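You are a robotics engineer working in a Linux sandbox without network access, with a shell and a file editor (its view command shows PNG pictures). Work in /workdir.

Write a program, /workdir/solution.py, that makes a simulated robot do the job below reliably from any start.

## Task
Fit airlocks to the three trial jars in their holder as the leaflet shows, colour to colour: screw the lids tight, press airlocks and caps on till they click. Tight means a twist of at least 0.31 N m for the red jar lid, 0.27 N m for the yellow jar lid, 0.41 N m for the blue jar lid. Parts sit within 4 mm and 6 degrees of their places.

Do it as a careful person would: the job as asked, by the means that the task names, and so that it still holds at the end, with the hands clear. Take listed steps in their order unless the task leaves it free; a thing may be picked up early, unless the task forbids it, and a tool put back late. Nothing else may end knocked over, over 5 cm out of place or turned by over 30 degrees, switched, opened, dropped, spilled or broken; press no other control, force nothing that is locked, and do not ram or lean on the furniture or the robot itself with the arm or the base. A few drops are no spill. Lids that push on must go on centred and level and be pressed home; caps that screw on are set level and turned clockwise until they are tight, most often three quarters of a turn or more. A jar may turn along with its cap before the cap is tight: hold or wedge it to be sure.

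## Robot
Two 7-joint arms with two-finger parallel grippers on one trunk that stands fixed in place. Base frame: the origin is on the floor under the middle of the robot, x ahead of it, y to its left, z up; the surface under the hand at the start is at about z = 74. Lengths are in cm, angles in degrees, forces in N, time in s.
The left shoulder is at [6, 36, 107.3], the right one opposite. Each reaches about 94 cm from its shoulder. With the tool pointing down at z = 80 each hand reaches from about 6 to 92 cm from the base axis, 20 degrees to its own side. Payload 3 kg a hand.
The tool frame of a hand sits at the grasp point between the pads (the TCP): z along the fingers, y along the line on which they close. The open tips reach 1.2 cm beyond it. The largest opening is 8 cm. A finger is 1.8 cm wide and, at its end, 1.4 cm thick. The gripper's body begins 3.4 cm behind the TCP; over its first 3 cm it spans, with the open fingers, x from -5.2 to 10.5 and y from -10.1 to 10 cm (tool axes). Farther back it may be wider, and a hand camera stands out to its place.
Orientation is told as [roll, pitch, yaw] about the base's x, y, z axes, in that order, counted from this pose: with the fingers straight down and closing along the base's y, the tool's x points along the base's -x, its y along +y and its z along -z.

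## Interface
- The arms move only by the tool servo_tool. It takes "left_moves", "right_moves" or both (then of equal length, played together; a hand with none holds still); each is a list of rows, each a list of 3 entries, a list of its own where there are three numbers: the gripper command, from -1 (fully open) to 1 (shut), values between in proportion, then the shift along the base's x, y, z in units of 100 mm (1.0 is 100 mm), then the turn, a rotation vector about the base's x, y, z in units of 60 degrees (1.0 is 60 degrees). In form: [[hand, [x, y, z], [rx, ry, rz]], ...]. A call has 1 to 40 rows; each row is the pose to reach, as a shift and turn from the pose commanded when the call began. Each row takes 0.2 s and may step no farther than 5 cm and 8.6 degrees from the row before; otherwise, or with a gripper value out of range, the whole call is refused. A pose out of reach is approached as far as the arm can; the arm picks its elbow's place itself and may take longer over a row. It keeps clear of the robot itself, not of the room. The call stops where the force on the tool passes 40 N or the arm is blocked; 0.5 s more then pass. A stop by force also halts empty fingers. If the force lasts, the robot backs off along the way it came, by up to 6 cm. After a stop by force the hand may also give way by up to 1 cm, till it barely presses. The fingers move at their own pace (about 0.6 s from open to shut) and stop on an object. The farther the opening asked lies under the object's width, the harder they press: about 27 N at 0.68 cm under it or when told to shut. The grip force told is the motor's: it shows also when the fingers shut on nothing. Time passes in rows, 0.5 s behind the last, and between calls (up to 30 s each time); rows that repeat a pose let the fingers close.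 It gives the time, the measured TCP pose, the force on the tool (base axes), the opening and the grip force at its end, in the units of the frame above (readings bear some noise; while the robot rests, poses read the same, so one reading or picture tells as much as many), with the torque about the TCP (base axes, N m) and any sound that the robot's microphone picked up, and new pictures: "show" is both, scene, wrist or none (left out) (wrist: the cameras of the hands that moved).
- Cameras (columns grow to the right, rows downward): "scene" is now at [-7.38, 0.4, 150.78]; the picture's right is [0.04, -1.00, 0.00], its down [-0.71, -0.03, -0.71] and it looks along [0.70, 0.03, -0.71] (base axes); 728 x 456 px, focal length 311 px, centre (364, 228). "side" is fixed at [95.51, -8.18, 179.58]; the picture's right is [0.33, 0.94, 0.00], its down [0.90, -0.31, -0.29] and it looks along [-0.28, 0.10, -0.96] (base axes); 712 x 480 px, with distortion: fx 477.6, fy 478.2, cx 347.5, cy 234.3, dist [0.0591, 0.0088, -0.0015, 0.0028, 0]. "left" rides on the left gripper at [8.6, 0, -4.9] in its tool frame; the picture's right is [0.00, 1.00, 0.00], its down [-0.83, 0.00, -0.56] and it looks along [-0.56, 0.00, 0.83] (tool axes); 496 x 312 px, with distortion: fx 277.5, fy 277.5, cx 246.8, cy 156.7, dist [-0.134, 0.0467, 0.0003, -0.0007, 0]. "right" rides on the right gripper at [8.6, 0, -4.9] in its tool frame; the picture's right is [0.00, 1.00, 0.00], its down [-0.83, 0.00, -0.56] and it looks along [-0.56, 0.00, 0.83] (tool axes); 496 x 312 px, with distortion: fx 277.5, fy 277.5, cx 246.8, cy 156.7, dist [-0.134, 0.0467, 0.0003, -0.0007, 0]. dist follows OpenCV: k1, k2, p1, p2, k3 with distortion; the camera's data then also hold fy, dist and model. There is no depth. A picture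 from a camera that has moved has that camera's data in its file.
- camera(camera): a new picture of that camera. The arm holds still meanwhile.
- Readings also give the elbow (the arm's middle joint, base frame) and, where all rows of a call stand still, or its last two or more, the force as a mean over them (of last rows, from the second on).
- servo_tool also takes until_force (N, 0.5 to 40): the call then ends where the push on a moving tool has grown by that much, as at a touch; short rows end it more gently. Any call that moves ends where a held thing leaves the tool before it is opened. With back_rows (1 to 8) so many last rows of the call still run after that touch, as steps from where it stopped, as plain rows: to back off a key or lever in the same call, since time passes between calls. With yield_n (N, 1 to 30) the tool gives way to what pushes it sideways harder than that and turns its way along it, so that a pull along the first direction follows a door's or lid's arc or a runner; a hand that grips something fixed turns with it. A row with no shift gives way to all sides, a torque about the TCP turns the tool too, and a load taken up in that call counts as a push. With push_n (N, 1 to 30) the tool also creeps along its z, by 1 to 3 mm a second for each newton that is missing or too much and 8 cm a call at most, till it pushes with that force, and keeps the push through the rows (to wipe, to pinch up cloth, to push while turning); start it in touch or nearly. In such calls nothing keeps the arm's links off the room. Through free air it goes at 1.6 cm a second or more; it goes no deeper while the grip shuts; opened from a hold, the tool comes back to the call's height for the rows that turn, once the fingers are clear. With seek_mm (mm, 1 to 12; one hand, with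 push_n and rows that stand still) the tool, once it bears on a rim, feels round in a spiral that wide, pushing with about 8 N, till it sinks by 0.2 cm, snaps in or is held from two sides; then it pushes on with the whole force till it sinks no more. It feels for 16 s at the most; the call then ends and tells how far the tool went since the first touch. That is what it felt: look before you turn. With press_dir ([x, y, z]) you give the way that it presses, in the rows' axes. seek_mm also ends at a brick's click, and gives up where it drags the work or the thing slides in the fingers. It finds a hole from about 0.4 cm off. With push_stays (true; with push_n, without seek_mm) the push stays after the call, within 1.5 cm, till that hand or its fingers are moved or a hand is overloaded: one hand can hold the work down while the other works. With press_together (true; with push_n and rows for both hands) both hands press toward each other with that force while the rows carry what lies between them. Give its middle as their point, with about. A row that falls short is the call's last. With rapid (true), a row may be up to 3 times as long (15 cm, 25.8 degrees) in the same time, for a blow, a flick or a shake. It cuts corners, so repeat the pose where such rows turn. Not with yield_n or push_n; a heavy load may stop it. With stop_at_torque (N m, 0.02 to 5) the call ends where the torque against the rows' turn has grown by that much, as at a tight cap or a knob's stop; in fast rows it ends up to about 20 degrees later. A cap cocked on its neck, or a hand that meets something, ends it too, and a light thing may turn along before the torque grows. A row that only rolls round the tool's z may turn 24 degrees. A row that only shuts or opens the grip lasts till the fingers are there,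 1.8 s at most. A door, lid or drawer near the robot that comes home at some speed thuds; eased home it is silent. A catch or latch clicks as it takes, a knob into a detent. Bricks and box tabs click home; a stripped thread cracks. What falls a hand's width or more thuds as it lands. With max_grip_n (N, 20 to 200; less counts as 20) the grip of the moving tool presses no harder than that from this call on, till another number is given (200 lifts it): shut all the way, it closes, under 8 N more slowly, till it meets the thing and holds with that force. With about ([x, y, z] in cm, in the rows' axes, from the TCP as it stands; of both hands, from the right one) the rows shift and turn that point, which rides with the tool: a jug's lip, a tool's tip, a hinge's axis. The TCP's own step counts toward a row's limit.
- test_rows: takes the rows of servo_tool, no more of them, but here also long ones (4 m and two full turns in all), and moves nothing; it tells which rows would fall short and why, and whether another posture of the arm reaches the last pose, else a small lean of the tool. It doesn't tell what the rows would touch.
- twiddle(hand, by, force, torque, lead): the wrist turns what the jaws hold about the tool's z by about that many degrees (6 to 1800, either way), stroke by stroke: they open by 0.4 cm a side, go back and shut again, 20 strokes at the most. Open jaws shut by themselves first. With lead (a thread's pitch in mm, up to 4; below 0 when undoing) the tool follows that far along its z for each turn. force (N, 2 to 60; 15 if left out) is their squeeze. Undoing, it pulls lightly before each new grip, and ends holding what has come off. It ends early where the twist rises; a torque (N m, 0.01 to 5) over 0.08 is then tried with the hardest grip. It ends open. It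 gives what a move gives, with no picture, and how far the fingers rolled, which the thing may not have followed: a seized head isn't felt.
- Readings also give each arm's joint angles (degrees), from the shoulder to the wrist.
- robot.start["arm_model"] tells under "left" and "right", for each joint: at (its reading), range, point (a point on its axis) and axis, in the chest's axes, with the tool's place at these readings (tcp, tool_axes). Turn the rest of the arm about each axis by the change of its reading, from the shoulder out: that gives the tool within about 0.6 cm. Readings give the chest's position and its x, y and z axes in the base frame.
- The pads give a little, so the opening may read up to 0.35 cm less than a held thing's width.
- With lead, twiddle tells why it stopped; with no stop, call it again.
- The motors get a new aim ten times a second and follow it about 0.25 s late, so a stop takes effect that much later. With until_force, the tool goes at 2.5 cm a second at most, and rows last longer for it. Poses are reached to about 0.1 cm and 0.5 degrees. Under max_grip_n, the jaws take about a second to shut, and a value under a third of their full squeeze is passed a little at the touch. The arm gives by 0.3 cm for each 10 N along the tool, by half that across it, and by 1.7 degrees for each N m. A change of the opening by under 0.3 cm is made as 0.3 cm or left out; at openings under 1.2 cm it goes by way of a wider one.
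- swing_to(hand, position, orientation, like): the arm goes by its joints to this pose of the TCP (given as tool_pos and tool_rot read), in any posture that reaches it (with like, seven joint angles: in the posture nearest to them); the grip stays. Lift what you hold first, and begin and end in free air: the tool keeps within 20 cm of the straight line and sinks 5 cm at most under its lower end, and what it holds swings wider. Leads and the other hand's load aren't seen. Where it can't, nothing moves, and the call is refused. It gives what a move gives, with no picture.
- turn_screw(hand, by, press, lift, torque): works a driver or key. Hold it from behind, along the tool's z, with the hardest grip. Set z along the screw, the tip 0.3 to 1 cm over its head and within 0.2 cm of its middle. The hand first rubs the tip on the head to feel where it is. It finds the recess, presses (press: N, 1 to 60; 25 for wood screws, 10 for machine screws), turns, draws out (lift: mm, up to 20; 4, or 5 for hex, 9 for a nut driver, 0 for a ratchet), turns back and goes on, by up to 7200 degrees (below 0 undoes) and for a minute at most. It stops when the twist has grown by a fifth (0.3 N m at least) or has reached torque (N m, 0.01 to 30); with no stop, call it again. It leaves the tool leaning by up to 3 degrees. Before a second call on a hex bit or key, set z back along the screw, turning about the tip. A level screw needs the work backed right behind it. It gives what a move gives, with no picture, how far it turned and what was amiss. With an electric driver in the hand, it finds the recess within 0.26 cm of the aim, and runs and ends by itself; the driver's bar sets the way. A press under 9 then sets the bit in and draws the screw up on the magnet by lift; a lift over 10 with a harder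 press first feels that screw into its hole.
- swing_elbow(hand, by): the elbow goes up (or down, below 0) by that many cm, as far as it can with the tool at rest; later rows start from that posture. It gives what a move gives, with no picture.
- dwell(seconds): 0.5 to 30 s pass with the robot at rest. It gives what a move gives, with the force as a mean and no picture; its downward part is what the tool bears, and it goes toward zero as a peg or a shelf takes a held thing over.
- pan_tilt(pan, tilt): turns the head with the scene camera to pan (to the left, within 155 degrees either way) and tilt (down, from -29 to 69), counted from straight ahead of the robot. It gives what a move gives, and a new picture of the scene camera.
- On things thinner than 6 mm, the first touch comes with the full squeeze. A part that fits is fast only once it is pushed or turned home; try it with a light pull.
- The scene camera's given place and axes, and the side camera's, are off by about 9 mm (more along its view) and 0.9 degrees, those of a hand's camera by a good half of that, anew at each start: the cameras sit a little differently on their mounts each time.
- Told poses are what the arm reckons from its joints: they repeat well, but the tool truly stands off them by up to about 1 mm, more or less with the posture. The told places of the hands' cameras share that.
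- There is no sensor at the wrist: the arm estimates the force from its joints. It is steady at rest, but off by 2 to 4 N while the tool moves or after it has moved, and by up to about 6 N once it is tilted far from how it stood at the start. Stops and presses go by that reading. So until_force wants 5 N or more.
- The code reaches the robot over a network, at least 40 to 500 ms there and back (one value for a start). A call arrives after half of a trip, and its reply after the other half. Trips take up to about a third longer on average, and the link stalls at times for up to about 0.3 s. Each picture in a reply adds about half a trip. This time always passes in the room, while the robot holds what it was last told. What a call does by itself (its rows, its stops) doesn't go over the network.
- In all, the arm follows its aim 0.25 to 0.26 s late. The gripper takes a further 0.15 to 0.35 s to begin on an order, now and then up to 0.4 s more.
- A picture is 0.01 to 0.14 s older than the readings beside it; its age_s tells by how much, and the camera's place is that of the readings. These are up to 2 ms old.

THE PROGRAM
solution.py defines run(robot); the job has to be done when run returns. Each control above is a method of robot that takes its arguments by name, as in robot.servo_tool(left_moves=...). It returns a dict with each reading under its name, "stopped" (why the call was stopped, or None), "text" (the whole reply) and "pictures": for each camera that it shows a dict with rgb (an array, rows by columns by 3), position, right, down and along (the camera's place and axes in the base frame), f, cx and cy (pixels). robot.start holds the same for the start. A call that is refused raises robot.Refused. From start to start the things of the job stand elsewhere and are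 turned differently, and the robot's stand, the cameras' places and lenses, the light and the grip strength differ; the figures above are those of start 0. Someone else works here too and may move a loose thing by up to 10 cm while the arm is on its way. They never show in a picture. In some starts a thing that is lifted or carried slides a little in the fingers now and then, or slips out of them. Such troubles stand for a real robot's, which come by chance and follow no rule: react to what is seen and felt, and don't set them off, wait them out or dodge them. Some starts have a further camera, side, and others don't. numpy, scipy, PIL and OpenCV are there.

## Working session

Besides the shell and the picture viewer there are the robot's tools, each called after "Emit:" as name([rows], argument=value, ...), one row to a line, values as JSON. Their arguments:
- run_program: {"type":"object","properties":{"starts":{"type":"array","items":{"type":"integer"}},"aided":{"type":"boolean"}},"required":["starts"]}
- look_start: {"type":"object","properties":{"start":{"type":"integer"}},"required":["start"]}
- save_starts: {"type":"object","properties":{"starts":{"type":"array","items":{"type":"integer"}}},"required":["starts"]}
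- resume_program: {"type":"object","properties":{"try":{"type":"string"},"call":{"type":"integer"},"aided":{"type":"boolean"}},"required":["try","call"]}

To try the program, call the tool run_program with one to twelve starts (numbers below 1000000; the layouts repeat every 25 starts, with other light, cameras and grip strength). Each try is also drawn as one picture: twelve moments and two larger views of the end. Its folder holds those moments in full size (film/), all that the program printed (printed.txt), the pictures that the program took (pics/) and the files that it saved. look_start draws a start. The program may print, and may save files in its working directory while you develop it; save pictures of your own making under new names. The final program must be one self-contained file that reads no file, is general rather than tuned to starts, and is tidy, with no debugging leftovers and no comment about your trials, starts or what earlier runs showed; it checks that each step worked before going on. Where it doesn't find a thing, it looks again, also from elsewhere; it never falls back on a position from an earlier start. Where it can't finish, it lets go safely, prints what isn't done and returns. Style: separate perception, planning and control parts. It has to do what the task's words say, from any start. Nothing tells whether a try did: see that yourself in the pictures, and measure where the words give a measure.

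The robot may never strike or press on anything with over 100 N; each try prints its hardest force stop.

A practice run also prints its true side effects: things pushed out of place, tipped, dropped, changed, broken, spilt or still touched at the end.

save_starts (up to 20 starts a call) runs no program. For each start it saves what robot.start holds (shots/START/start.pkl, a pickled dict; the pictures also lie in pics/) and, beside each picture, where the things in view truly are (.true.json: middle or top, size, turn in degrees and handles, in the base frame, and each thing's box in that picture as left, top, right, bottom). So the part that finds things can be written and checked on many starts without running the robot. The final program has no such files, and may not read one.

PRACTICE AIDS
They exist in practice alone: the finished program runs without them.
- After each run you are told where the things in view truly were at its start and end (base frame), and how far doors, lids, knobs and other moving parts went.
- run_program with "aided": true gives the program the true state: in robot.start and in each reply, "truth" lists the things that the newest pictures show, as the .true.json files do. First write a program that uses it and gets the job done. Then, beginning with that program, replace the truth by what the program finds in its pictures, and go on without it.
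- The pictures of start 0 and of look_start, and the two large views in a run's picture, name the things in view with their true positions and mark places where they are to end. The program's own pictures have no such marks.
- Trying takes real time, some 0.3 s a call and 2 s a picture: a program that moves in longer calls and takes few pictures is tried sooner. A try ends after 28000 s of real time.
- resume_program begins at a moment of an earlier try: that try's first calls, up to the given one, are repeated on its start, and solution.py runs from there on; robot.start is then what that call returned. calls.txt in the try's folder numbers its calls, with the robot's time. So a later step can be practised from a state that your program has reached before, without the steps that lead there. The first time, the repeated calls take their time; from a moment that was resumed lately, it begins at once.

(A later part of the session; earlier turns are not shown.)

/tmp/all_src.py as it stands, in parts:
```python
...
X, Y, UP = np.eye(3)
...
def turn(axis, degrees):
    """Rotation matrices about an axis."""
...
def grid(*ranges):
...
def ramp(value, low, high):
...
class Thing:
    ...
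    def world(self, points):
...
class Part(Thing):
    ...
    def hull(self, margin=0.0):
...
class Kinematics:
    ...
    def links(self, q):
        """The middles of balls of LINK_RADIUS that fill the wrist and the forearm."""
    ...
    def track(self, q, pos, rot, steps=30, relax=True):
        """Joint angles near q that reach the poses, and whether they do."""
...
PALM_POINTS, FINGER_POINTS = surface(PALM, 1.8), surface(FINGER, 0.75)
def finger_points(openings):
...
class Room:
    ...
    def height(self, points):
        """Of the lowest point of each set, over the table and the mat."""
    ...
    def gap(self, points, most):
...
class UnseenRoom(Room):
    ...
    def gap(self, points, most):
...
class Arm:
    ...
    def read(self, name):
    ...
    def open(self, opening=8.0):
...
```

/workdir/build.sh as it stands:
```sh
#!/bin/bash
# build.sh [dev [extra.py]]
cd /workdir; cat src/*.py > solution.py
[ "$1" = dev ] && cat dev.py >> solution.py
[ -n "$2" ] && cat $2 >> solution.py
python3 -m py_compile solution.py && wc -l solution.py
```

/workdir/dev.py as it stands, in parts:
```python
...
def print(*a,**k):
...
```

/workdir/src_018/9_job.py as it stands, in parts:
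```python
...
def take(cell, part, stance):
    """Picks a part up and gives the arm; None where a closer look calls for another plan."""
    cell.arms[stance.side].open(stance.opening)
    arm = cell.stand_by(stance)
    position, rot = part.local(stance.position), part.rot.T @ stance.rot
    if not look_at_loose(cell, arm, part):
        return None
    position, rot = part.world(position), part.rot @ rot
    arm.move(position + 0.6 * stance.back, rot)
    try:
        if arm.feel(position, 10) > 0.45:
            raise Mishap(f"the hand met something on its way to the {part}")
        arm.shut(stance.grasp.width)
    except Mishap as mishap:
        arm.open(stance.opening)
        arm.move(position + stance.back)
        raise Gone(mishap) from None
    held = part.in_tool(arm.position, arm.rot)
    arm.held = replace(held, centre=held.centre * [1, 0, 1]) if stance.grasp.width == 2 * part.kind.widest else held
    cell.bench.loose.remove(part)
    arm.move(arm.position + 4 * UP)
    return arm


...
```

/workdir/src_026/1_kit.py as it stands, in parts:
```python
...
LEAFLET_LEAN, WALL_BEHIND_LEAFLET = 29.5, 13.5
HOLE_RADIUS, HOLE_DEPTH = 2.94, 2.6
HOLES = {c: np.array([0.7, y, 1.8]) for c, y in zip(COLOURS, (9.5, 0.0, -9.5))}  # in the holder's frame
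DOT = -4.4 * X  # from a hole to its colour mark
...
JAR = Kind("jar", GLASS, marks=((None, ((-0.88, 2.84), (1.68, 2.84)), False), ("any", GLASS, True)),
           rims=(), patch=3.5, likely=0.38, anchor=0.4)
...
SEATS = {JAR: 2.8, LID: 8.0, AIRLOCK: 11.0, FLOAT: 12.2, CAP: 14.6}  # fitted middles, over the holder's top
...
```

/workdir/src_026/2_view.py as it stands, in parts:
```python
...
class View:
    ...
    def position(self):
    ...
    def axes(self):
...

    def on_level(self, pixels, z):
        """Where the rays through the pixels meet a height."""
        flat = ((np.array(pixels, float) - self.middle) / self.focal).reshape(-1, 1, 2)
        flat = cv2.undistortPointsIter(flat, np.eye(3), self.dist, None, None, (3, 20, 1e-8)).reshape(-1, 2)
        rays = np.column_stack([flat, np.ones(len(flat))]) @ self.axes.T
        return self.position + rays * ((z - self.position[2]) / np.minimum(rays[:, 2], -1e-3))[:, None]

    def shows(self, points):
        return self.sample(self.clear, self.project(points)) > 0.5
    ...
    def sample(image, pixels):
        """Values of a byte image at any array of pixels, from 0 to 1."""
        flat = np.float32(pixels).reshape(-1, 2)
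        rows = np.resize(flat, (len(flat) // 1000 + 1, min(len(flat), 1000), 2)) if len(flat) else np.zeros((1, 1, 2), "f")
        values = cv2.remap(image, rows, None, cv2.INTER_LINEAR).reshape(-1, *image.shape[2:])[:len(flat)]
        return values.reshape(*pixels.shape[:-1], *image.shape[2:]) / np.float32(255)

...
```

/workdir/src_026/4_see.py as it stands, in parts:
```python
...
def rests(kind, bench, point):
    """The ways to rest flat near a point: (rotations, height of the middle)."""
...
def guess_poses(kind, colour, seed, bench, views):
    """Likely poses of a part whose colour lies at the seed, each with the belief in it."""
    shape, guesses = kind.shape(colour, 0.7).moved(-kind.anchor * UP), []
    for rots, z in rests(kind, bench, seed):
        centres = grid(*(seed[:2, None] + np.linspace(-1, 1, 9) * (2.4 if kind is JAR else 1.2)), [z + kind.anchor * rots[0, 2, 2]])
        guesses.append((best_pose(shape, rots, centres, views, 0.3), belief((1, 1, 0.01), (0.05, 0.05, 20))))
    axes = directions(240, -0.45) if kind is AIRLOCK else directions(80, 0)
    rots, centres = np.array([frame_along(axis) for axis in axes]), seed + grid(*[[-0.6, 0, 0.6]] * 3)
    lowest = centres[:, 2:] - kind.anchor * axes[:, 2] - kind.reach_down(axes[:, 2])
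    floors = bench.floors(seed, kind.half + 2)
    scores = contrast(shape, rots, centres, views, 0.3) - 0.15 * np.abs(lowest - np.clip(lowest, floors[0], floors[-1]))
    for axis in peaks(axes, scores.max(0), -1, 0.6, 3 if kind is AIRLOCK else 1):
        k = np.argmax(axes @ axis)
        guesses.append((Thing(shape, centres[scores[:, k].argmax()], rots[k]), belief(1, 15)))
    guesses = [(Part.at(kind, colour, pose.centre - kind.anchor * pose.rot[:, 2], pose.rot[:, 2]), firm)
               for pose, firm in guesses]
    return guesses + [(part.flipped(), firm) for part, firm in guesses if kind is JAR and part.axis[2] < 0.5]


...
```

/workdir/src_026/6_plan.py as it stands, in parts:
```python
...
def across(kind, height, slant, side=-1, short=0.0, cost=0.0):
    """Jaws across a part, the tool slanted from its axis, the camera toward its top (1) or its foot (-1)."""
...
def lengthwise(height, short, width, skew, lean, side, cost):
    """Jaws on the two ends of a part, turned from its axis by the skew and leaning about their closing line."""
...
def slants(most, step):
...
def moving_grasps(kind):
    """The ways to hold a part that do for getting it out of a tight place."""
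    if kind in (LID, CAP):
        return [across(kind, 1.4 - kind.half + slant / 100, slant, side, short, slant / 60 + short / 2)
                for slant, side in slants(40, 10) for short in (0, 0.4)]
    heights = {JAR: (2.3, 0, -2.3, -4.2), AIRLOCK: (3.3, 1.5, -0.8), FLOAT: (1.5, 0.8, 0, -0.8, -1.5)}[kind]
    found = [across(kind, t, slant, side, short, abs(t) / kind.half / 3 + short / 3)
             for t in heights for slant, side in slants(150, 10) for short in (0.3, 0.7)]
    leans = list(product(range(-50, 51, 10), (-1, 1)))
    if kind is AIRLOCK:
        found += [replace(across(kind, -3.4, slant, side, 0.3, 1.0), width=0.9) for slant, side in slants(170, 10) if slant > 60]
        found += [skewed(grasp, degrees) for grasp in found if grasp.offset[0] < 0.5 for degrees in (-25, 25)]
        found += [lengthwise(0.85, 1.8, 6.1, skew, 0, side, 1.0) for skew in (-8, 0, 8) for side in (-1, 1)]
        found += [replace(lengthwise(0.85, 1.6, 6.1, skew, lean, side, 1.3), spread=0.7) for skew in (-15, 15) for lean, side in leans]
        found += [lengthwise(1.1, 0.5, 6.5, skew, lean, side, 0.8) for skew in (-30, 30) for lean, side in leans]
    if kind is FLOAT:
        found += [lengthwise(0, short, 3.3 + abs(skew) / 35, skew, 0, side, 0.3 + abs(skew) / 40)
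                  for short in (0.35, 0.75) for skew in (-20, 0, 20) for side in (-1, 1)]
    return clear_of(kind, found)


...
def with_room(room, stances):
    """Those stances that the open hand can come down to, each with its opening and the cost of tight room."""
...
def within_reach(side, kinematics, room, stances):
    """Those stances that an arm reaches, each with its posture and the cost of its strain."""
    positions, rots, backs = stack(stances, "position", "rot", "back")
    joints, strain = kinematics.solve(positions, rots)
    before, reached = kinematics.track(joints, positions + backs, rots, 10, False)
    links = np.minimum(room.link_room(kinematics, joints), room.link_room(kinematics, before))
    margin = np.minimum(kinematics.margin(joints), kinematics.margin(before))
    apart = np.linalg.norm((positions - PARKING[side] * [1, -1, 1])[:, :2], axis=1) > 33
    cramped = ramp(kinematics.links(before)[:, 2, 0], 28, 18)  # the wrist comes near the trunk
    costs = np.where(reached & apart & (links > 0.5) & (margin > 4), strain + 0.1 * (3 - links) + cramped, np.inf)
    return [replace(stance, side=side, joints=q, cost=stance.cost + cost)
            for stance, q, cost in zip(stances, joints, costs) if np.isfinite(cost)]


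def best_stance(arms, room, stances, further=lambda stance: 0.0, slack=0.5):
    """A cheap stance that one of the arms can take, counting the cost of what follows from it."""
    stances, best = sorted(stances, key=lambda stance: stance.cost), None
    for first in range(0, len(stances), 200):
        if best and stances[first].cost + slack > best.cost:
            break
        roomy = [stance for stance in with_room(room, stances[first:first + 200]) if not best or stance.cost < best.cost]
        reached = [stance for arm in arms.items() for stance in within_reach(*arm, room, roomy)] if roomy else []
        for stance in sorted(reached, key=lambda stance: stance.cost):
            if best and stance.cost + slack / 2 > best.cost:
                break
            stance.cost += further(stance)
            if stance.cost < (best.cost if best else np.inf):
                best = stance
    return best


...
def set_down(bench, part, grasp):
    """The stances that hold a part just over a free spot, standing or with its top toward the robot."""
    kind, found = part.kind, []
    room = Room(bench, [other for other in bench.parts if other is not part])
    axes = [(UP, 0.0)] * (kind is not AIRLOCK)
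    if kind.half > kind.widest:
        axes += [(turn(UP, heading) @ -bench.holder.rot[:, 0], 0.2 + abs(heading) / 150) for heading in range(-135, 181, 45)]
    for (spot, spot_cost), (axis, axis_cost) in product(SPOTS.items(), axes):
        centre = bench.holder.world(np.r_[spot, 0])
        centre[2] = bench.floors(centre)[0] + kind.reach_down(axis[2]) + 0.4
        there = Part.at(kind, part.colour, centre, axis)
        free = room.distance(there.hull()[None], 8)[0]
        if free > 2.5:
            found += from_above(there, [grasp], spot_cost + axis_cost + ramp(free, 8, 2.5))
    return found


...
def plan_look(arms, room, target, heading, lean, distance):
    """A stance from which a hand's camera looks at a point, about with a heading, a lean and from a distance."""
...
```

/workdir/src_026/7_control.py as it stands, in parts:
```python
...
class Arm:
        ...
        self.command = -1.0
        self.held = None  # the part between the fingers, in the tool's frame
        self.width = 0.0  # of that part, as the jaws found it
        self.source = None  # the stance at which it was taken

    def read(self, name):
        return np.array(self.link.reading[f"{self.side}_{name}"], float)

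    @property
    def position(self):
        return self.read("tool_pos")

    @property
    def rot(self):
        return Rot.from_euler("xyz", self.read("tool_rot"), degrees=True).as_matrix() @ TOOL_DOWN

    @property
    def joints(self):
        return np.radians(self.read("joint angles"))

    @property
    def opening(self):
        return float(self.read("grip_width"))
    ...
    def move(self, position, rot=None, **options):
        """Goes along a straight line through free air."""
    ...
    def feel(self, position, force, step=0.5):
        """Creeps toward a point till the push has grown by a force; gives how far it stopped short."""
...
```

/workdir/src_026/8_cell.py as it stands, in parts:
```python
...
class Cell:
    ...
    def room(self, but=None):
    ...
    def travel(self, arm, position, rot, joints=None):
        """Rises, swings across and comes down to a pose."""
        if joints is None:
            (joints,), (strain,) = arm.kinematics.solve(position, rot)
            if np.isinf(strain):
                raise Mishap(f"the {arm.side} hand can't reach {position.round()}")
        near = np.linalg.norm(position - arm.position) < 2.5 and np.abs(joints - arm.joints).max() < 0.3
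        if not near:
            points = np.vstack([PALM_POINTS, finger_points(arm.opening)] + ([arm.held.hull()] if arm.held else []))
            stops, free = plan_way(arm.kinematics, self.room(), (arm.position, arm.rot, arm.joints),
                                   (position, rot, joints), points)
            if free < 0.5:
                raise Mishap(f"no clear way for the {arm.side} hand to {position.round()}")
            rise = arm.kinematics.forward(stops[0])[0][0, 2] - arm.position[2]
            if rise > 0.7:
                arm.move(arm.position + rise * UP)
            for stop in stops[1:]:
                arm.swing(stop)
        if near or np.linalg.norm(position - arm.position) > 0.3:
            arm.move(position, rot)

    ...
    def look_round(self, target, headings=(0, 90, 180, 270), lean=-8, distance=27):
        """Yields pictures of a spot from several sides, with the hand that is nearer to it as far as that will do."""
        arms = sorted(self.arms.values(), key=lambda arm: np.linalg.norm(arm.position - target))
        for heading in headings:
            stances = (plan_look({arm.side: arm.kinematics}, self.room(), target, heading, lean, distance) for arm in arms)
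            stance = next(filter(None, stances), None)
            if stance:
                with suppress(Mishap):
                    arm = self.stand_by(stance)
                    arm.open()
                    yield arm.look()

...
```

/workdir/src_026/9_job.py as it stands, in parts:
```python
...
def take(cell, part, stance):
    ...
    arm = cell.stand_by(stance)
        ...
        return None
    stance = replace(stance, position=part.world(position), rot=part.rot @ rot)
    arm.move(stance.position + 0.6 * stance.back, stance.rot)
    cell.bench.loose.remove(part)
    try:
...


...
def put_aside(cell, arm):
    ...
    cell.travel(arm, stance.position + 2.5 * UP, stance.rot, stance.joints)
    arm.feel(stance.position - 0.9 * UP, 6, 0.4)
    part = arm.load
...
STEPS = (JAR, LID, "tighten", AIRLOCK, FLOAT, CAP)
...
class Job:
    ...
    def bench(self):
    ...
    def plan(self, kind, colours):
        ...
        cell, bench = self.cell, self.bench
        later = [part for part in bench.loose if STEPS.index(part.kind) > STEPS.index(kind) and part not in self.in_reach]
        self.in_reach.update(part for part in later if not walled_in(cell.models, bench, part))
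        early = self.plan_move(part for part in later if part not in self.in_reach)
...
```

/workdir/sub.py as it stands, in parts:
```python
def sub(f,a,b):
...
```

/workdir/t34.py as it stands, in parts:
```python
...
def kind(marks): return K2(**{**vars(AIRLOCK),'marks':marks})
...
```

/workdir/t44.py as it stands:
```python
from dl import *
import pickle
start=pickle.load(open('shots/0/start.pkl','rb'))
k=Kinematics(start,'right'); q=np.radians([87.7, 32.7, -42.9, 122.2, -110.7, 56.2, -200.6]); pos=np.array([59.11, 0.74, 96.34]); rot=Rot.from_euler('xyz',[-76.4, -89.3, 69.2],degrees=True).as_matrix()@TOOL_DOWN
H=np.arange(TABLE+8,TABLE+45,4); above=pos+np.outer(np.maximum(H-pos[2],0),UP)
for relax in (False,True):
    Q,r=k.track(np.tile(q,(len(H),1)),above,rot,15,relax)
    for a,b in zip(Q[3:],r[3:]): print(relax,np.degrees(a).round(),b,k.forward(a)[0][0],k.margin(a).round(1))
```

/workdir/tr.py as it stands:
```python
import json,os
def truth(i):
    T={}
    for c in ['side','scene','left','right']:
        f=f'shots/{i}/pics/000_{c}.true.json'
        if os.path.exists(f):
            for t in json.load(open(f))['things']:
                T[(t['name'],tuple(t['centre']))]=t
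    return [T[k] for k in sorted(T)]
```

```bash
cd /workdir; export OMP_NUM_THREADS=1 OPENBLAS_NUM_THREADS=1; python3 t44.py; cat t43.py; cat mock.py | head -80; ls runs | tail -12
```

```text
False [  88.   33.  -43.  122. -111.   56. -201.] True [59.11  0.74 96.34] 8.5
False [  88.   30.  -44.  123. -111.   56. -202.] True [59.11  0.74 98.  ] 6.7
False [  90.   25.  -46.  124. -112.   56. -207.] True [ 59.11   0.74 102.  ] 2.0
False [  95.   20.  -52.  124. -111.   55. -208.] False [ 59.11   0.74 106.  ] 1.1
False [ 101.   16.  -58.  124. -111.   54. -208.] False [ 59.11   0.74 109.99] 1.1
False [ 104.   10.  -60.  123. -111.   56. -208.] False [ 59.11   0.74 113.99] 1.1
False [ 102.    3.  -57.  122. -112.   58. -208.] False [ 59.12   0.74 117.98] 1.1
True [  97.   39.  -54.  122. -106.   49. -198.] True [59.11  0.74 96.34] 10.9
True [  99.   37.  -56.  122. -107.   49. -200.] True [59.11  0.74 98.  ] 9.3
True [ 102.   33.  -60.  123. -107.   48. -204.] True [ 59.11   0.74 102.  ] 4.9
True [ 106.   27.  -64.  124. -108.   48. -208.] False [ 59.11   0.74 106.  ] 1.1
True [ 109.   20.  -67.  124. -108.   50. -208.] False [ 59.11   0.74 110.  ] 1.1
True [ 105.   10.  -62.  123. -111.   55. -208.] False [ 59.11   0.74 113.99] 1.1
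True [  95.    3.  -50.  122. -112.   58. -208.] False [ 59.12   0.74 117.98] 1.1
from dl import *
import pickle
start=pickle.load(open('shots/0/start.pkl','rb'))
L=Log('026_start220'); S=[S for S in L.states if S['n']==330][0]; B=bench_of(S); R=S['reading']
K={s:Kinematics(start,s) for s in SIDES}
print(R['right_tool_pos'],R['right_tool_rot'],R['right_joint angles'])
part=min((p for p in B.loose if p.kind is FLOAT),key=lambda p:np.linalg.norm(p.centre-[79,-28.6,75]))
room=Room(B,[p for p in B.parts if p is not part])
st=plan_taking(K,room,part,fitting_grasps(FLOAT),partial(at_seat,B.seat(FLOAT,'blue')))
print(st.position,st.back,np.degrees(st.joints),st.cost)
room=Room(B,B.parts); k=K['right']; q=np.radians(R['right_joint angles']); pos=np.array(R['right_tool_pos']); rot=Rot.from_euler('xyz',R['right_tool_rot'],degrees=True).as_matrix()@TOOL_DOWN
pts=np.vstack([PALM_POINTS,finger_points(st.opening)]); H=np.arange(TABLE+8,TABLE+45,4)
for a,b in zip(raised(k,(pos,rot,q),H),raised(k,(st.position+st.back,st.rot,st.joints),H)):
    print(k.forward(a)[0][0],k.forward(b)[0][0],[round(swing_room(k,room,swings(k,a,b,n),pts),1) for n in (1,2,4)],np.degrees(a).round(),np.degrees(b).round())
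print(np.degrees(k.low),np.degrees(k.high))
L=Log('026_start200'); B=bench_of([S for S in L.states if S['n']==293][0])
ims=[L.view(i).rgb[:,:,::-1] for i in (54,55,56,57,58,59)]; out(ims,3)
"""kinematic dry run of the job on the true layouts: python3 mock.py sign i..."""
import sys,time,glob,pickle
src=''.join(open(f).read() for f in sorted(glob.glob('/workdir/src/*.py')))
open('/tmp/all.py','w').write(src); exec(compile(src,'/tmp/all.py','exec'))
np.set_printoptions(suppress=True,linewidth=200,precision=1)
from tr import truth
AX=pickle.load(open('axes.pkl','rb')); AX[7,'yellow airlock']=turn(UP,282)@X
def scene(i,sign):
    T=truth(i); h=[t['centre'] for t in T if t['name']=='jar holder']
    if not h:
        c=[t['centre'] for t in T if t['name']=='straining cloth']; h=[np.array(c[0])+[-3,51.1,0]]
    h=np.array([h[0][0],h[0][1],76.8]); I=np.eye(3)
    B=Bench(Thing(None,h,I),Thing(None,h+[5,0,-2.3],I),Thing(None,h+[14,-25,-.6],I),Thing(None,h+[min(AX[i,'leaflet'][0],30),AX[i,'leaflet'][1],10.25],turn(Y,29.5)))
    for t in T:
        n=t['name']; k=FLOAT if 'float' in n else JAR if 'trial' in n else LID if 'lid' in n else CAP if 'cap' in n else AIRLOCK if n.endswith('airlock') else None
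        if not k: continue
        c=np.array(t['centre']); tl=t['tilt']
        if tl==0: ax=UP
        elif (i,n) in AX: ax=AX[i,n]
        elif 80<=tl<=100: ax=turn(UP,t['yaw']+90*sign)@turn(Y,90 if tl==90 else tl)@UP
        else:
            A=[turn(UP,a)@turn(Y,tl)@UP for a in range(0,360,10)]; R=Room(B,[])
            ax=max(A,key=lambda a:R.gap(Part.at(k,'red',c,a).hull()[None],1)[0])
        B.loose.append(Part.at(k,n.split()[0],c,ax))
    return B
class Robot:
    class Refused(Exception): pass
    def __init__(s,i):
        s.start=pickle.load(open(f'shots/{i}/start.pkl','rb')); s.K={k:Kinematics(s.start,k) for k in SIDES}; s.r={k:v for k,v in s.start.items() if k!='pictures'}; s.n=0; s.notes=[]
        s.q={k:np.radians(s.start[k+'_joint angles']) for k in SIDES}
    def out(s,k):
        p,R=s.K[k].forward(s.q[k])[:2]; s.n+=1
        with warnings.catch_warnings(action='ignore'): s.r.update({k+'_tool_pos':p[0],k+'_tool_rot':Rot.from_matrix(R[0]@TOOL_DOWN).as_euler('xyz',degrees=True),k+'_joint angles':np.degrees(s.q[k]),'stopped':None})
        return dict(s.r)
    def swing_to(s,hand,position,orientation,like): s.q[hand]=np.radians(like); return s.out(hand)
    def servo_tool(s,left_moves=None,right_moves=None,**o):
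        k='left' if left_moves else 'right'; rows=left_moves or right_moves; K=s.K[k]; p,R=K.forward(s.q[k])[:2]
        assert len(rows)<=40; last=np.zeros((2,3))
        for g,d,r in rows:
            now=np.array([d,r]); a,b=np.linalg.norm(now-last,axis=1); assert a<=.5 and b<=(24 if a<1e-9 else 8.6)/60 and -1<=g<=1,(a,b); last=now
        for g,d,r in rows[len(rows)%3::3]+rows[-1:]:
            q,ok=K.track(s.q[k][None],p+np.array(d)*10,Rot.from_rotvec(np.array(r)*60,degrees=True).as_matrix()@R,5,False); s.q[k]=q[0]
        if not ok[0]: s.notes.append(f'short {k} {np.degrees(q[0]).round()} {sys._getframe(4).f_code.co_name}')
        if g<1: s.r[k+'_grip_width']=(1-g)*4
        return s.out(k)
class V:
    def without(s,*a): return s
    def from_tool(s): return s
    def shows(s,p): return np.ones(3)
Arm.look=lambda s:V()
def _shut(s,w): s.command=1.; s.width=s.link.robot.r[s.side+'_grip_width']=s.link.reading[s.side+'_grip_width']=w
Arm.shut=_shut
see_resting=see_held=see_fitted=lambda p,*a:replace(p,rating=1,upright=1); unconfused=lambda b,p,v:v; closed_end_up=lambda p,v:p
follow_base=lambda *a:True
Link.clicked=property(lambda s:True,lambda s,v:0)
def screw_down(arm,seat): arm.roll(STROKE)
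def twist_tight(upper,lower,lid,ahead):
    for a in(20,0,-25): upper.move(lid.centre+.5*UP,turn(UP,a)@ahead@tool_axes(180,18))
def main():
  sign=int(sys.argv[1])
  for i in map(int,sys.argv[2:]):
    R=Robot(i); J=Job(R); B=scene(i,sign); out=[]; t0=time.time(); tp=[0]
    def survey():
        if not J.cell.bench:
            n=len(J.cell.overview(B.holder,0)); J.cell.bench=B
            for p in B.loose:
                if p.kind is FLOAT and abs(p.axis[2])<.8: look_closer(J.cell,p)
            if n<18: out.append(f'views {n}')
    J.survey=survey; pl=J.plan
    def plan(k,c):
        t=time.time(); r=pl(k,c); tp[0]+=time.time()-t
        if r and (r[2] is None or r[1].cost>2.5):
            d=B.holder.local(r[0].centre); out.append(f'{"" if r[2] else "STAGE "}{r[0].kind.name}({d[0]:.0f},{d[1]:.0f}) {r[1].cost:.1f}'+(f' w{r[1].grasp.width}' if r[1].grasp.width!=2*r[0].kind.widest else '')+(' skew' if r[1].grasp.spread else ''))
        if not r: J.mishaps.update({(x,J.step_of(x)):9 for x in c})
        return r
    J.plan=plan; globals()['print']=lambda *a:out.append(' '.join(map(str,a))) if 'done'!=a[-1] else 0
    J.work(); J.finish(); del globals()['print']
    print(i,sign,f'{time.time()-t0:.0f}s plan {tp[0]:.0f}s calls {R.n}',' | '.join(out+R.notes)[:700],flush=True)
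if __name__=='__main__': main()
025_start153
025_start158
026_start145
026_start200
026_start206
026_start214
026_start218
026_start219
026_start220
026_start221
026_start222
026_start223
```

```bash
cd /workdir; export OMP_NUM_THREADS=1 OPENBLAS_NUM_THREADS=1
(time python3 mock.py 1 20 0) > /tmp/mock_before.txt 2>&1
python3 - <<'E'
from sub import sub
sub('9_job.py','arm.feel(stance.position - 0.9 * UP, 6, 0.4)','arm.feel(stance.position - 0.9 * UP, 6, 0.2)')
sub('9_job.py','''    stance = replace(stance, position=part.world(position), rot=part.rot @ rot)
    arm.move(''','''    position, rot = part.world(position), part.rot @ rot
    if cell.room(part).gap((arm.points @ rot.T + position)[None], 1)[0] < -0.15:
        return None
    stance = replace(stance, position=position, rot=rot, back=rot @ stance.rot.T @ stance.back)
    arm.move(''')
sub('7_control.py','''    @property
    def grasp(self):''','''    @property
    def points(self):
        """Points on the outside of the hand and of what it holds, in the tool's frame."""
        return np.vstack([PALM_POINTS, finger_points(self.opening)] + ([self.held.hull()] if self.held else []))

    @property
    def grasp(self):''')
sub('8_cell.py','''            points = np.vstack([PALM_POINTS, finger_points(arm.opening)] + ([arm.held.hull()] if arm.held else []))
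''','')
sub('8_cell.py','(position, rot, joints), points)','(position, rot, joints), arm.points)')
sub('6_plan.py','''    cramped = ramp(kinematics.links(before)[:, 2, 0], 28, 18)  # the wrist comes near the trunk
    costs = np.where(reached & apart & (links > 0.5) & (margin > 4), strain + 0.1 * (3 - links) + cramped, np.inf)
''','''    cramped = ramp(kinematics.links(before)[:, 2, 0], 28, 18)  # the wrist comes near the trunk
    rises = kinematics.track(before, positions + backs + 10 * UP, rots, 6, False)[1]
    costs = strain + 0.1 * (3 - links) + cramped + 0.7 * ~rises
    costs = np.where(reached & apart & (links > 0.5) & (margin > 4), costs, np.inf)
''')
E
(time python3 mock.py 1 20 0) > /tmp/mock_after.txt 2>&1; cat /tmp/mock_before.txt /tmp/mock_after.txt
```

```text
20 1 23s plan 17s calls 293 STAGE cap(15,-14) 0.6
0 1 47s plan 39s calls 334 STAGE cap(12,-15) 0.5 | STAGE float(20,-17) 2.3 | STAGE jar(27,27) 2.2 | STAGE airlock(30,-32) 4.5 w6.1 skew

real	1m10.417s
user	1m7.213s
sys	0m3.141s
20 1 25s plan 18s calls 292 STAGE cap(15,-14) 0.6
0 1 50s plan 42s calls 333 STAGE cap(12,-15) 0.5 | STAGE float(20,-17) 2.3 | STAGE jar(27,27) 2.2 | STAGE airlock(30,-32) 4.5 w6.1 skew

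real	1m14.607s
user	1m10.716s
sys	0m3.821s
```

```bash
cd /workdir; export OMP_NUM_THREADS=1 OPENBLAS_NUM_THREADS=1
(python3 mock.py 1 1 2 3 4 5 6 7 8 9 10 11 12 > /tmp/m1.txt 2>&1 &) ; (python3 mock.py 1 13 14 15 16 17 18 19 21 22 23 24 > /tmp/m2.txt 2>&1 &)
cat src/*.py > /tmp/whole.py; python3 - <<'E'
import ast,re,collections
s=open('/tmp/whole.py').read(); t=ast.parse(s)
words=collections.Counter(re.findall(r'[A-Za-z_]\w*',re.sub(r'#.*|""".*?"""','',s)))
for n in ast.walk(t):
    if isinstance(n,(ast.FunctionDef,ast.ClassDef)) and words[n.name]<2: print('unused def',n.name)
    if isinstance(n,ast.Name) and isinstance(n.ctx,ast.Store) and words[n.id]<2: print('unused name',n.id,n.lineno)
    if isinstance(n,ast.arg) and words[n.arg]<2: print('unused arg',n.arg)
    if isinstance(n,ast.alias) and words[n.asname or n.name]<2: print('unused import',n.name)
# locals unused within function
for f in ast.walk(t):
    if isinstance(f,ast.FunctionDef):
        st={n.id for n in ast.walk(f) if isinstance(n,ast.Name) and isinstance(n.ctx,ast.Store)}|{a.arg for a in f.args.args}
        ld={n.id for n in ast.walk(f) if isinstance(n,ast.Name) and isinstance(n.ctx,ast.Load)}
        u=st-ld-{'_','self'}
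        if u: print(f.name,u)
for i,l in enumerate(s.split('\n'),1):
    if len(l)>120: print(i,len(l),l.strip()[:70])
E
grep -n '"warm"\|"black"\|"mat"\|"white"\|"wood"' /tmp/whole.py | cut -c1-110; python3 --version; python3 -m pyflakes --version 2>&1 | head -1
```

```text
unused def run
unused def __add__
unused def __getitem__
unused def __str__
unused def on_level
unused name HOLE_RADIUS 192
unused name HOLE_DEPTH 192
gap {'most'}
412 123 rows = np.resize(flat, (len(flat) // 1000 + 1, min(len(flat), 1000), 2
770 132 centres = grid(*(seed[:2, None] + np.linspace(-1, 1, 9) * (2.4 if kind
1208 129 found += [replace(across(kind, -3.4, slant, side, 0.3, 1.0), width=0.9
1211 135 found += [replace(lengthwise(0.85, 1.6, 6.1, skew, lean, side, 1.3), s
1277 121 roomy = [stance for stance in with_room(room, stances[first:first + 20
1323 125 axes += [(turn(UP, heading) @ -bench.holder.rot[:, 0], 0.2 + abs(headi
1660 123 stances = (plan_look({arm.side: arm.kinematics}, self.room(), target, 
2024 122 later = [part for part in bench.loose if STEPS.index(part.kind) > STEP
199:    return sum(dots, block("wood", HOLDER_SIZE))
239:           marks=((None, ((-0.85, 2.72), (0.54, 2.72)), True), ("black", ((0.63, 0.945), (0.93, 0.945)), T
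325:    return Shape(point, tangent, np.tile([X, 0 * X], (len(point), 1, 1)), outward, np.full(len(point), "bl
431:            "wood": ramp(u, 0.1, 0.2) * ramp(-v - u, -0.05, 0.1) * ramp(-v - 2.2 * u, 0.45, 0.2),
432:            "warm": ramp(u - v, 0.2, 0.32),
433:            "white": grey * ramp(light, -0.7, 0.4),
434:            "mat": grey * ramp(light, 0.0, -0.3),
435:            "black": ramp(light, -0.4, -1.3) * ramp(np.hypot(u, v), 0.9, 0.5),
671:    steps, play, shape = np.arange(-60, 60, 0.5), (MAT_SIZE - HOLDER_SIZE) / 2, block("mat", MAT_SIZE)
672:    dark = vote(views, "mat", holder.world(grid(steps, steps, [-HOLDER_SIZE[2] / 2])))[0]
707:        return Part.at(kind, "white" if kind is FLOAT else colour, np.r_[middle[:2], hole[2] + SEATS[kind]
742:    rack = find_fixture(views, "wood", RACK_SIZE, TABLE + 2.2, area, upright_rots(-90, 90, 10), 2.5)
744:    leaflet = find_fixture(views, "white", LEAFLET_SIZE, TABLE + 13.05, area, leaning, 15)
1172:    body = Part.at(kind, "white", np.zeros(3), UP)
1637:            holder = find_fixture([view], "wood", HOLDER_SIZE, TABLE + MAT_SIZE[2] + HOLDER_SIZE[2] / 2,
1982:        kit = Counter((kind, "white" if kind is FLOAT else colour) for kind in SEATS for colour in COLOUR
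2029:        parts = [part for part in bench.loose if part.kind is kind and part.colour in (*colours, "white")
Python 3.13.15
python3.13: No module named pyflakes
```

```bash
cd /workdir; python3 - <<'E'
from sub import sub
sub('2_view.py','''    def on_level(self, pixels, z):
        """Where the rays through the pixels meet a height."""
        flat = ((np.array(pixels, float) - self.middle) / self.focal).reshape(-1, 1, 2)
        flat = cv2.undistortPointsIter(flat, np.eye(3), self.dist, None, None, (3, 20, 1e-8)).reshape(-1, 2)
        rays = np.column_stack([flat, np.ones(len(flat))]) @ self.axes.T
        return self.position + rays * ((z - self.position[2]) / np.minimum(rays[:, 2], -1e-3))[:, None]

''','')
sub('2_view.py','''            "warm": ramp(u - v, 0.2, 0.32),
''','')
sub('1_kit.py','HOLE_RADIUS, HOLE_DEPTH = 2.94, 2.6\n','')
sub('2_view.py','''        rows = np.resize(flat, (len(flat) // 1000 + 1, min(len(flat), 1000), 2)) if len(flat) else np.zeros((1, 1, 2), "f")
''','''        rows = np.resize(flat, (len(flat) // 1000 + 1, np.clip(len(flat), 1, 1000), 2))
''')
sub('4_see.py','''    for rots, z in rests(kind, bench, seed):
        centres = grid(*(seed[:2, None] + np.linspace(-1, 1, 9) * (2.4 if kind is JAR else 1.2)), [z + kind.anchor * rots[0, 2, 2]])
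''','''    steps = np.linspace(-1, 1, 9) * (2.4 if kind is JAR else 1.2)
    for rots, z in rests(kind, bench, seed):
        centres = grid(seed[0] + steps, seed[1] + steps, [z + kind.anchor * rots[0, 2, 2]])
''')
sub('6_plan.py','''        found += [replace(across(kind, -3.4, slant, side, 0.3, 1.0), width=0.9) for slant, side in slants(170, 10) if slant > 60]
''','''        found += [replace(across(kind, -3.4, slant, side, 0.3, 1.0), width=0.9)
                  for slant, side in slants(170, 10) if slant > 60]
''')
sub('6_plan.py','''        found += [replace(lengthwise(0.85, 1.6, 6.1, skew, lean, side, 1.3), spread=0.7) for skew in (-15, 15) for lean, side in leans]
''','''        found += [replace(lengthwise(0.85, 1.6, 6.1, skew, lean, side, 1.3), spread=0.7)
                  for skew in (-15, 15) for lean, side in leans]
''')
sub('6_plan.py','''        roomy = [stance for stance in with_room(room, stances[first:first + 200]) if not best or stance.cost < best.cost]
''','''        roomy = with_room(room, stances[first:first + 200])
        roomy = [stance for stance in roomy if not best or stance.cost < best.cost]
''')
sub('6_plan.py','''        axes += [(turn(UP, heading) @ -bench.holder.rot[:, 0], 0.2 + abs(heading) / 150) for heading in range(-135, 181, 45)]
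''','''        axes += [(turn(UP, heading) @ -bench.holder.rot[:, 0], 0.2 + abs(heading) / 150)
                 for heading in range(-135, 181, 45)]
''')
sub('8_cell.py','''            stances = (plan_look({arm.side: arm.kinematics}, self.room(), target, heading, lean, distance) for arm in arms)
''','''            stances = (plan_look({arm.side: arm.kinematics}, self.room(), target, heading, lean, distance)
                       for arm in arms)
''')
sub('9_job.py','''        later = [part for part in bench.loose if STEPS.index(part.kind) > STEPS.index(kind) and part not in self.in_reach]
''','''        later = [part for part in bench.loose if SEATS[part.kind] > SEATS[kind] and part not in self.in_reach]
''')
import numpy as np
print(np.resize(np.zeros((0,2),'f'),(1,1,2)).dtype)
E
sleep 420; cat /tmp/m1.txt /tmp/m2.txt | cut -c1-330
```

```text
float32
1 1 57s plan 49s calls 335 STAGE jar(28,32) 1.7 | STAGE airlock(20,4) 2.3 w6.5 | STAGE airlock(28,-29) 3.2 w6.5 | STAGE cap(6,-19) 0.2
2 1 56s plan 49s calls 329 STAGE cap(11,-10) 0.5 | STAGE airlock(18,-9) 1.0 | STAGE airlock(10,-25) 2.7 w6.1 | STAGE airlock(17,-26) 3.1 w6.5
3 1 101s plan 93s calls 341 STAGE cap(-10,-5) 1.4 | STAGE cap(16,-10) 0.6 | STAGE jar(28,33) 1.6 | STAGE airlock(17,-26) 3.1 w6.1 | STAGE airlock(21,-17) 3.0 w6.1
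4 1 29s plan 23s calls 308 STAGE cap(17,-5) 0.5 | STAGE airlock(11,-16) 1.3
5 1 42s plan 35s calls 314 STAGE lid(-11,28) 0.8 | STAGE airlock(17,-17) 1.8 w6.5 | STAGE airlock(8,-29) 0.8
6 1 76s plan 69s calls 332 STAGE cap(12,-5) 0.6 | STAGE airlock(16,-16) 2.3 w6.5 | STAGE airlock(28,-35) 2.3 w6.5 | STAGE float(21,-24) 1.2
13 1 37s plan 31s calls 302 STAGE cap(9,-9) 0.5 | STAGE airlock(20,-18) 2.3 w6.1
14 1 70s plan 62s calls 339 STAGE cap(10,14) 2.1 | STAGE airlock(11,-19) 3.1 w6.5 | STAGE airlock(10,-25) 2.5 w6.1 | STAGE airlock(29,-32) 2.9 w6.5 | STAGE float(20,-25) 1.2
15 1 52s plan 45s calls 321 STAGE cap(12,-12) 0.4 | STAGE float(20,-13) 2.0 | STAGE airlock(18,-24) 2.7 w6.1
16 1 34s plan 29s calls 286 STAGE cap(17,4) 2.9
17 1 64s plan 58s calls 303 STAGE airlock(9,-28) 2.3 w6.1 | STAGE airlock(21,-20) 2.4 w6.1 | short right [ -66.    9.   55.  161.  -29.   16. -208.] travel
18 1 110s plan 103s calls 336 STAGE cap(-0,-34) 0.8 | STAGE cap(11,-12) 0.9 | airlock(10,-32) 2.9 | STAGE airlock(11,-19) 2.0 w6.5 | STAGE airlock(20,-24) 2.4
```

```bash
cd /workdir; sleep 300; tail -n +7 /tmp/m1.txt | cut -c1-330; tail -n +7 /tmp/m2.txt | cut -c1-330; pgrep -fa mock.py
```

```text
7 1 82s plan 76s calls 315 STAGE cap(10,-2) 0.5 | STAGE airlock(18,-30) 2.0 | STAGE float(20,-17) 1.9
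8 1 84s plan 76s calls 343 STAGE cap(9,-19) 0.8 | STAGE airlock(15,-15) 1.5 | STAGE airlock(17,-24) 2.4 w6.1 | STAGE airlock(10,-32) 1.9 w6.5 | STAGE float(14,-36) 0.9
9 1 45s plan 39s calls 300 STAGE cap(13,11) 0.9 | STAGE airlock(18,-13) 1.6
10 1 60s plan 53s calls 328 STAGE cap(11,-9) 0.4 | STAGE airlock(10,-26) 2.3 w6.1 | STAGE float(20,-1) 1.7
11 1 38s plan 32s calls 275 STAGE cap(10,-6) 0.8 | STAGE airlock(13,-14) 0.8 | STAGE airlock(22,-24) 2.4 w6.1 | no airlock for the yellow stack is found and in reach | yellow stack: not done: airlock, float, cap
12 1 52s plan 46s calls 305 STAGE cap(-9,-7) 0.9 | STAGE jar(27,32) 1.9
19 1 80s plan 73s calls 321 STAGE cap(9,-5) 0.4 | STAGE airlock(18,-25) 2.9 w6.1 | STAGE airlock(20,-10) 2.5 w6.5
21 1 50s plan 44s calls 301 STAGE airlock(17,0) 2.8 | STAGE cap(14,-8) 1.0
22 1 35s plan 30s calls 264 short right [ 24.  81.   1.  25.   9.  73. -84.] lower_in
23 1 38s plan 32s calls 308 STAGE cap(-4,-34) 0.8 | STAGE cap(14,-8) 1.1
24 1 34s plan 28s calls 322 STAGE cap(12,-5) 0.7 | STAGE airlock(14,-15) 1.3 | STAGE float(20,-22) 0.8
```

```bash
cd /workdir; export OMP_NUM_THREADS=1 OPENBLAS_NUM_THREADS=1; sed -i "s#glob.glob('/workdir/src/\*.py')#glob.glob('/workdir/'+__import__('os').environ.get('SRC','src')+'/*.py')#" mock.py; (SRC=src_026 python3 mock.py 1 17 > /tmp/m3.txt 2>&1 &); SRC=src_026 python3 mock.py 1 22; sleep 35; cat /tmp/m3.txt
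```

```text
22 1 32s plan 28s calls 264 short right [ 24.  81.   1.  25.   9.  73. -84.] lower_in
17 1 61s plan 55s calls 303 STAGE airlock(9,-28) 2.3 w6.1 | STAGE airlock(21,-20) 2.4 w6.1 | short right [ -66.    9.   55.  161.  -29.   16. -208.] travel
```

```bash
cd /workdir; ./build.sh dev; rm -rf src_027; cp -r src src_027
```

```text
2232 solution.py
```

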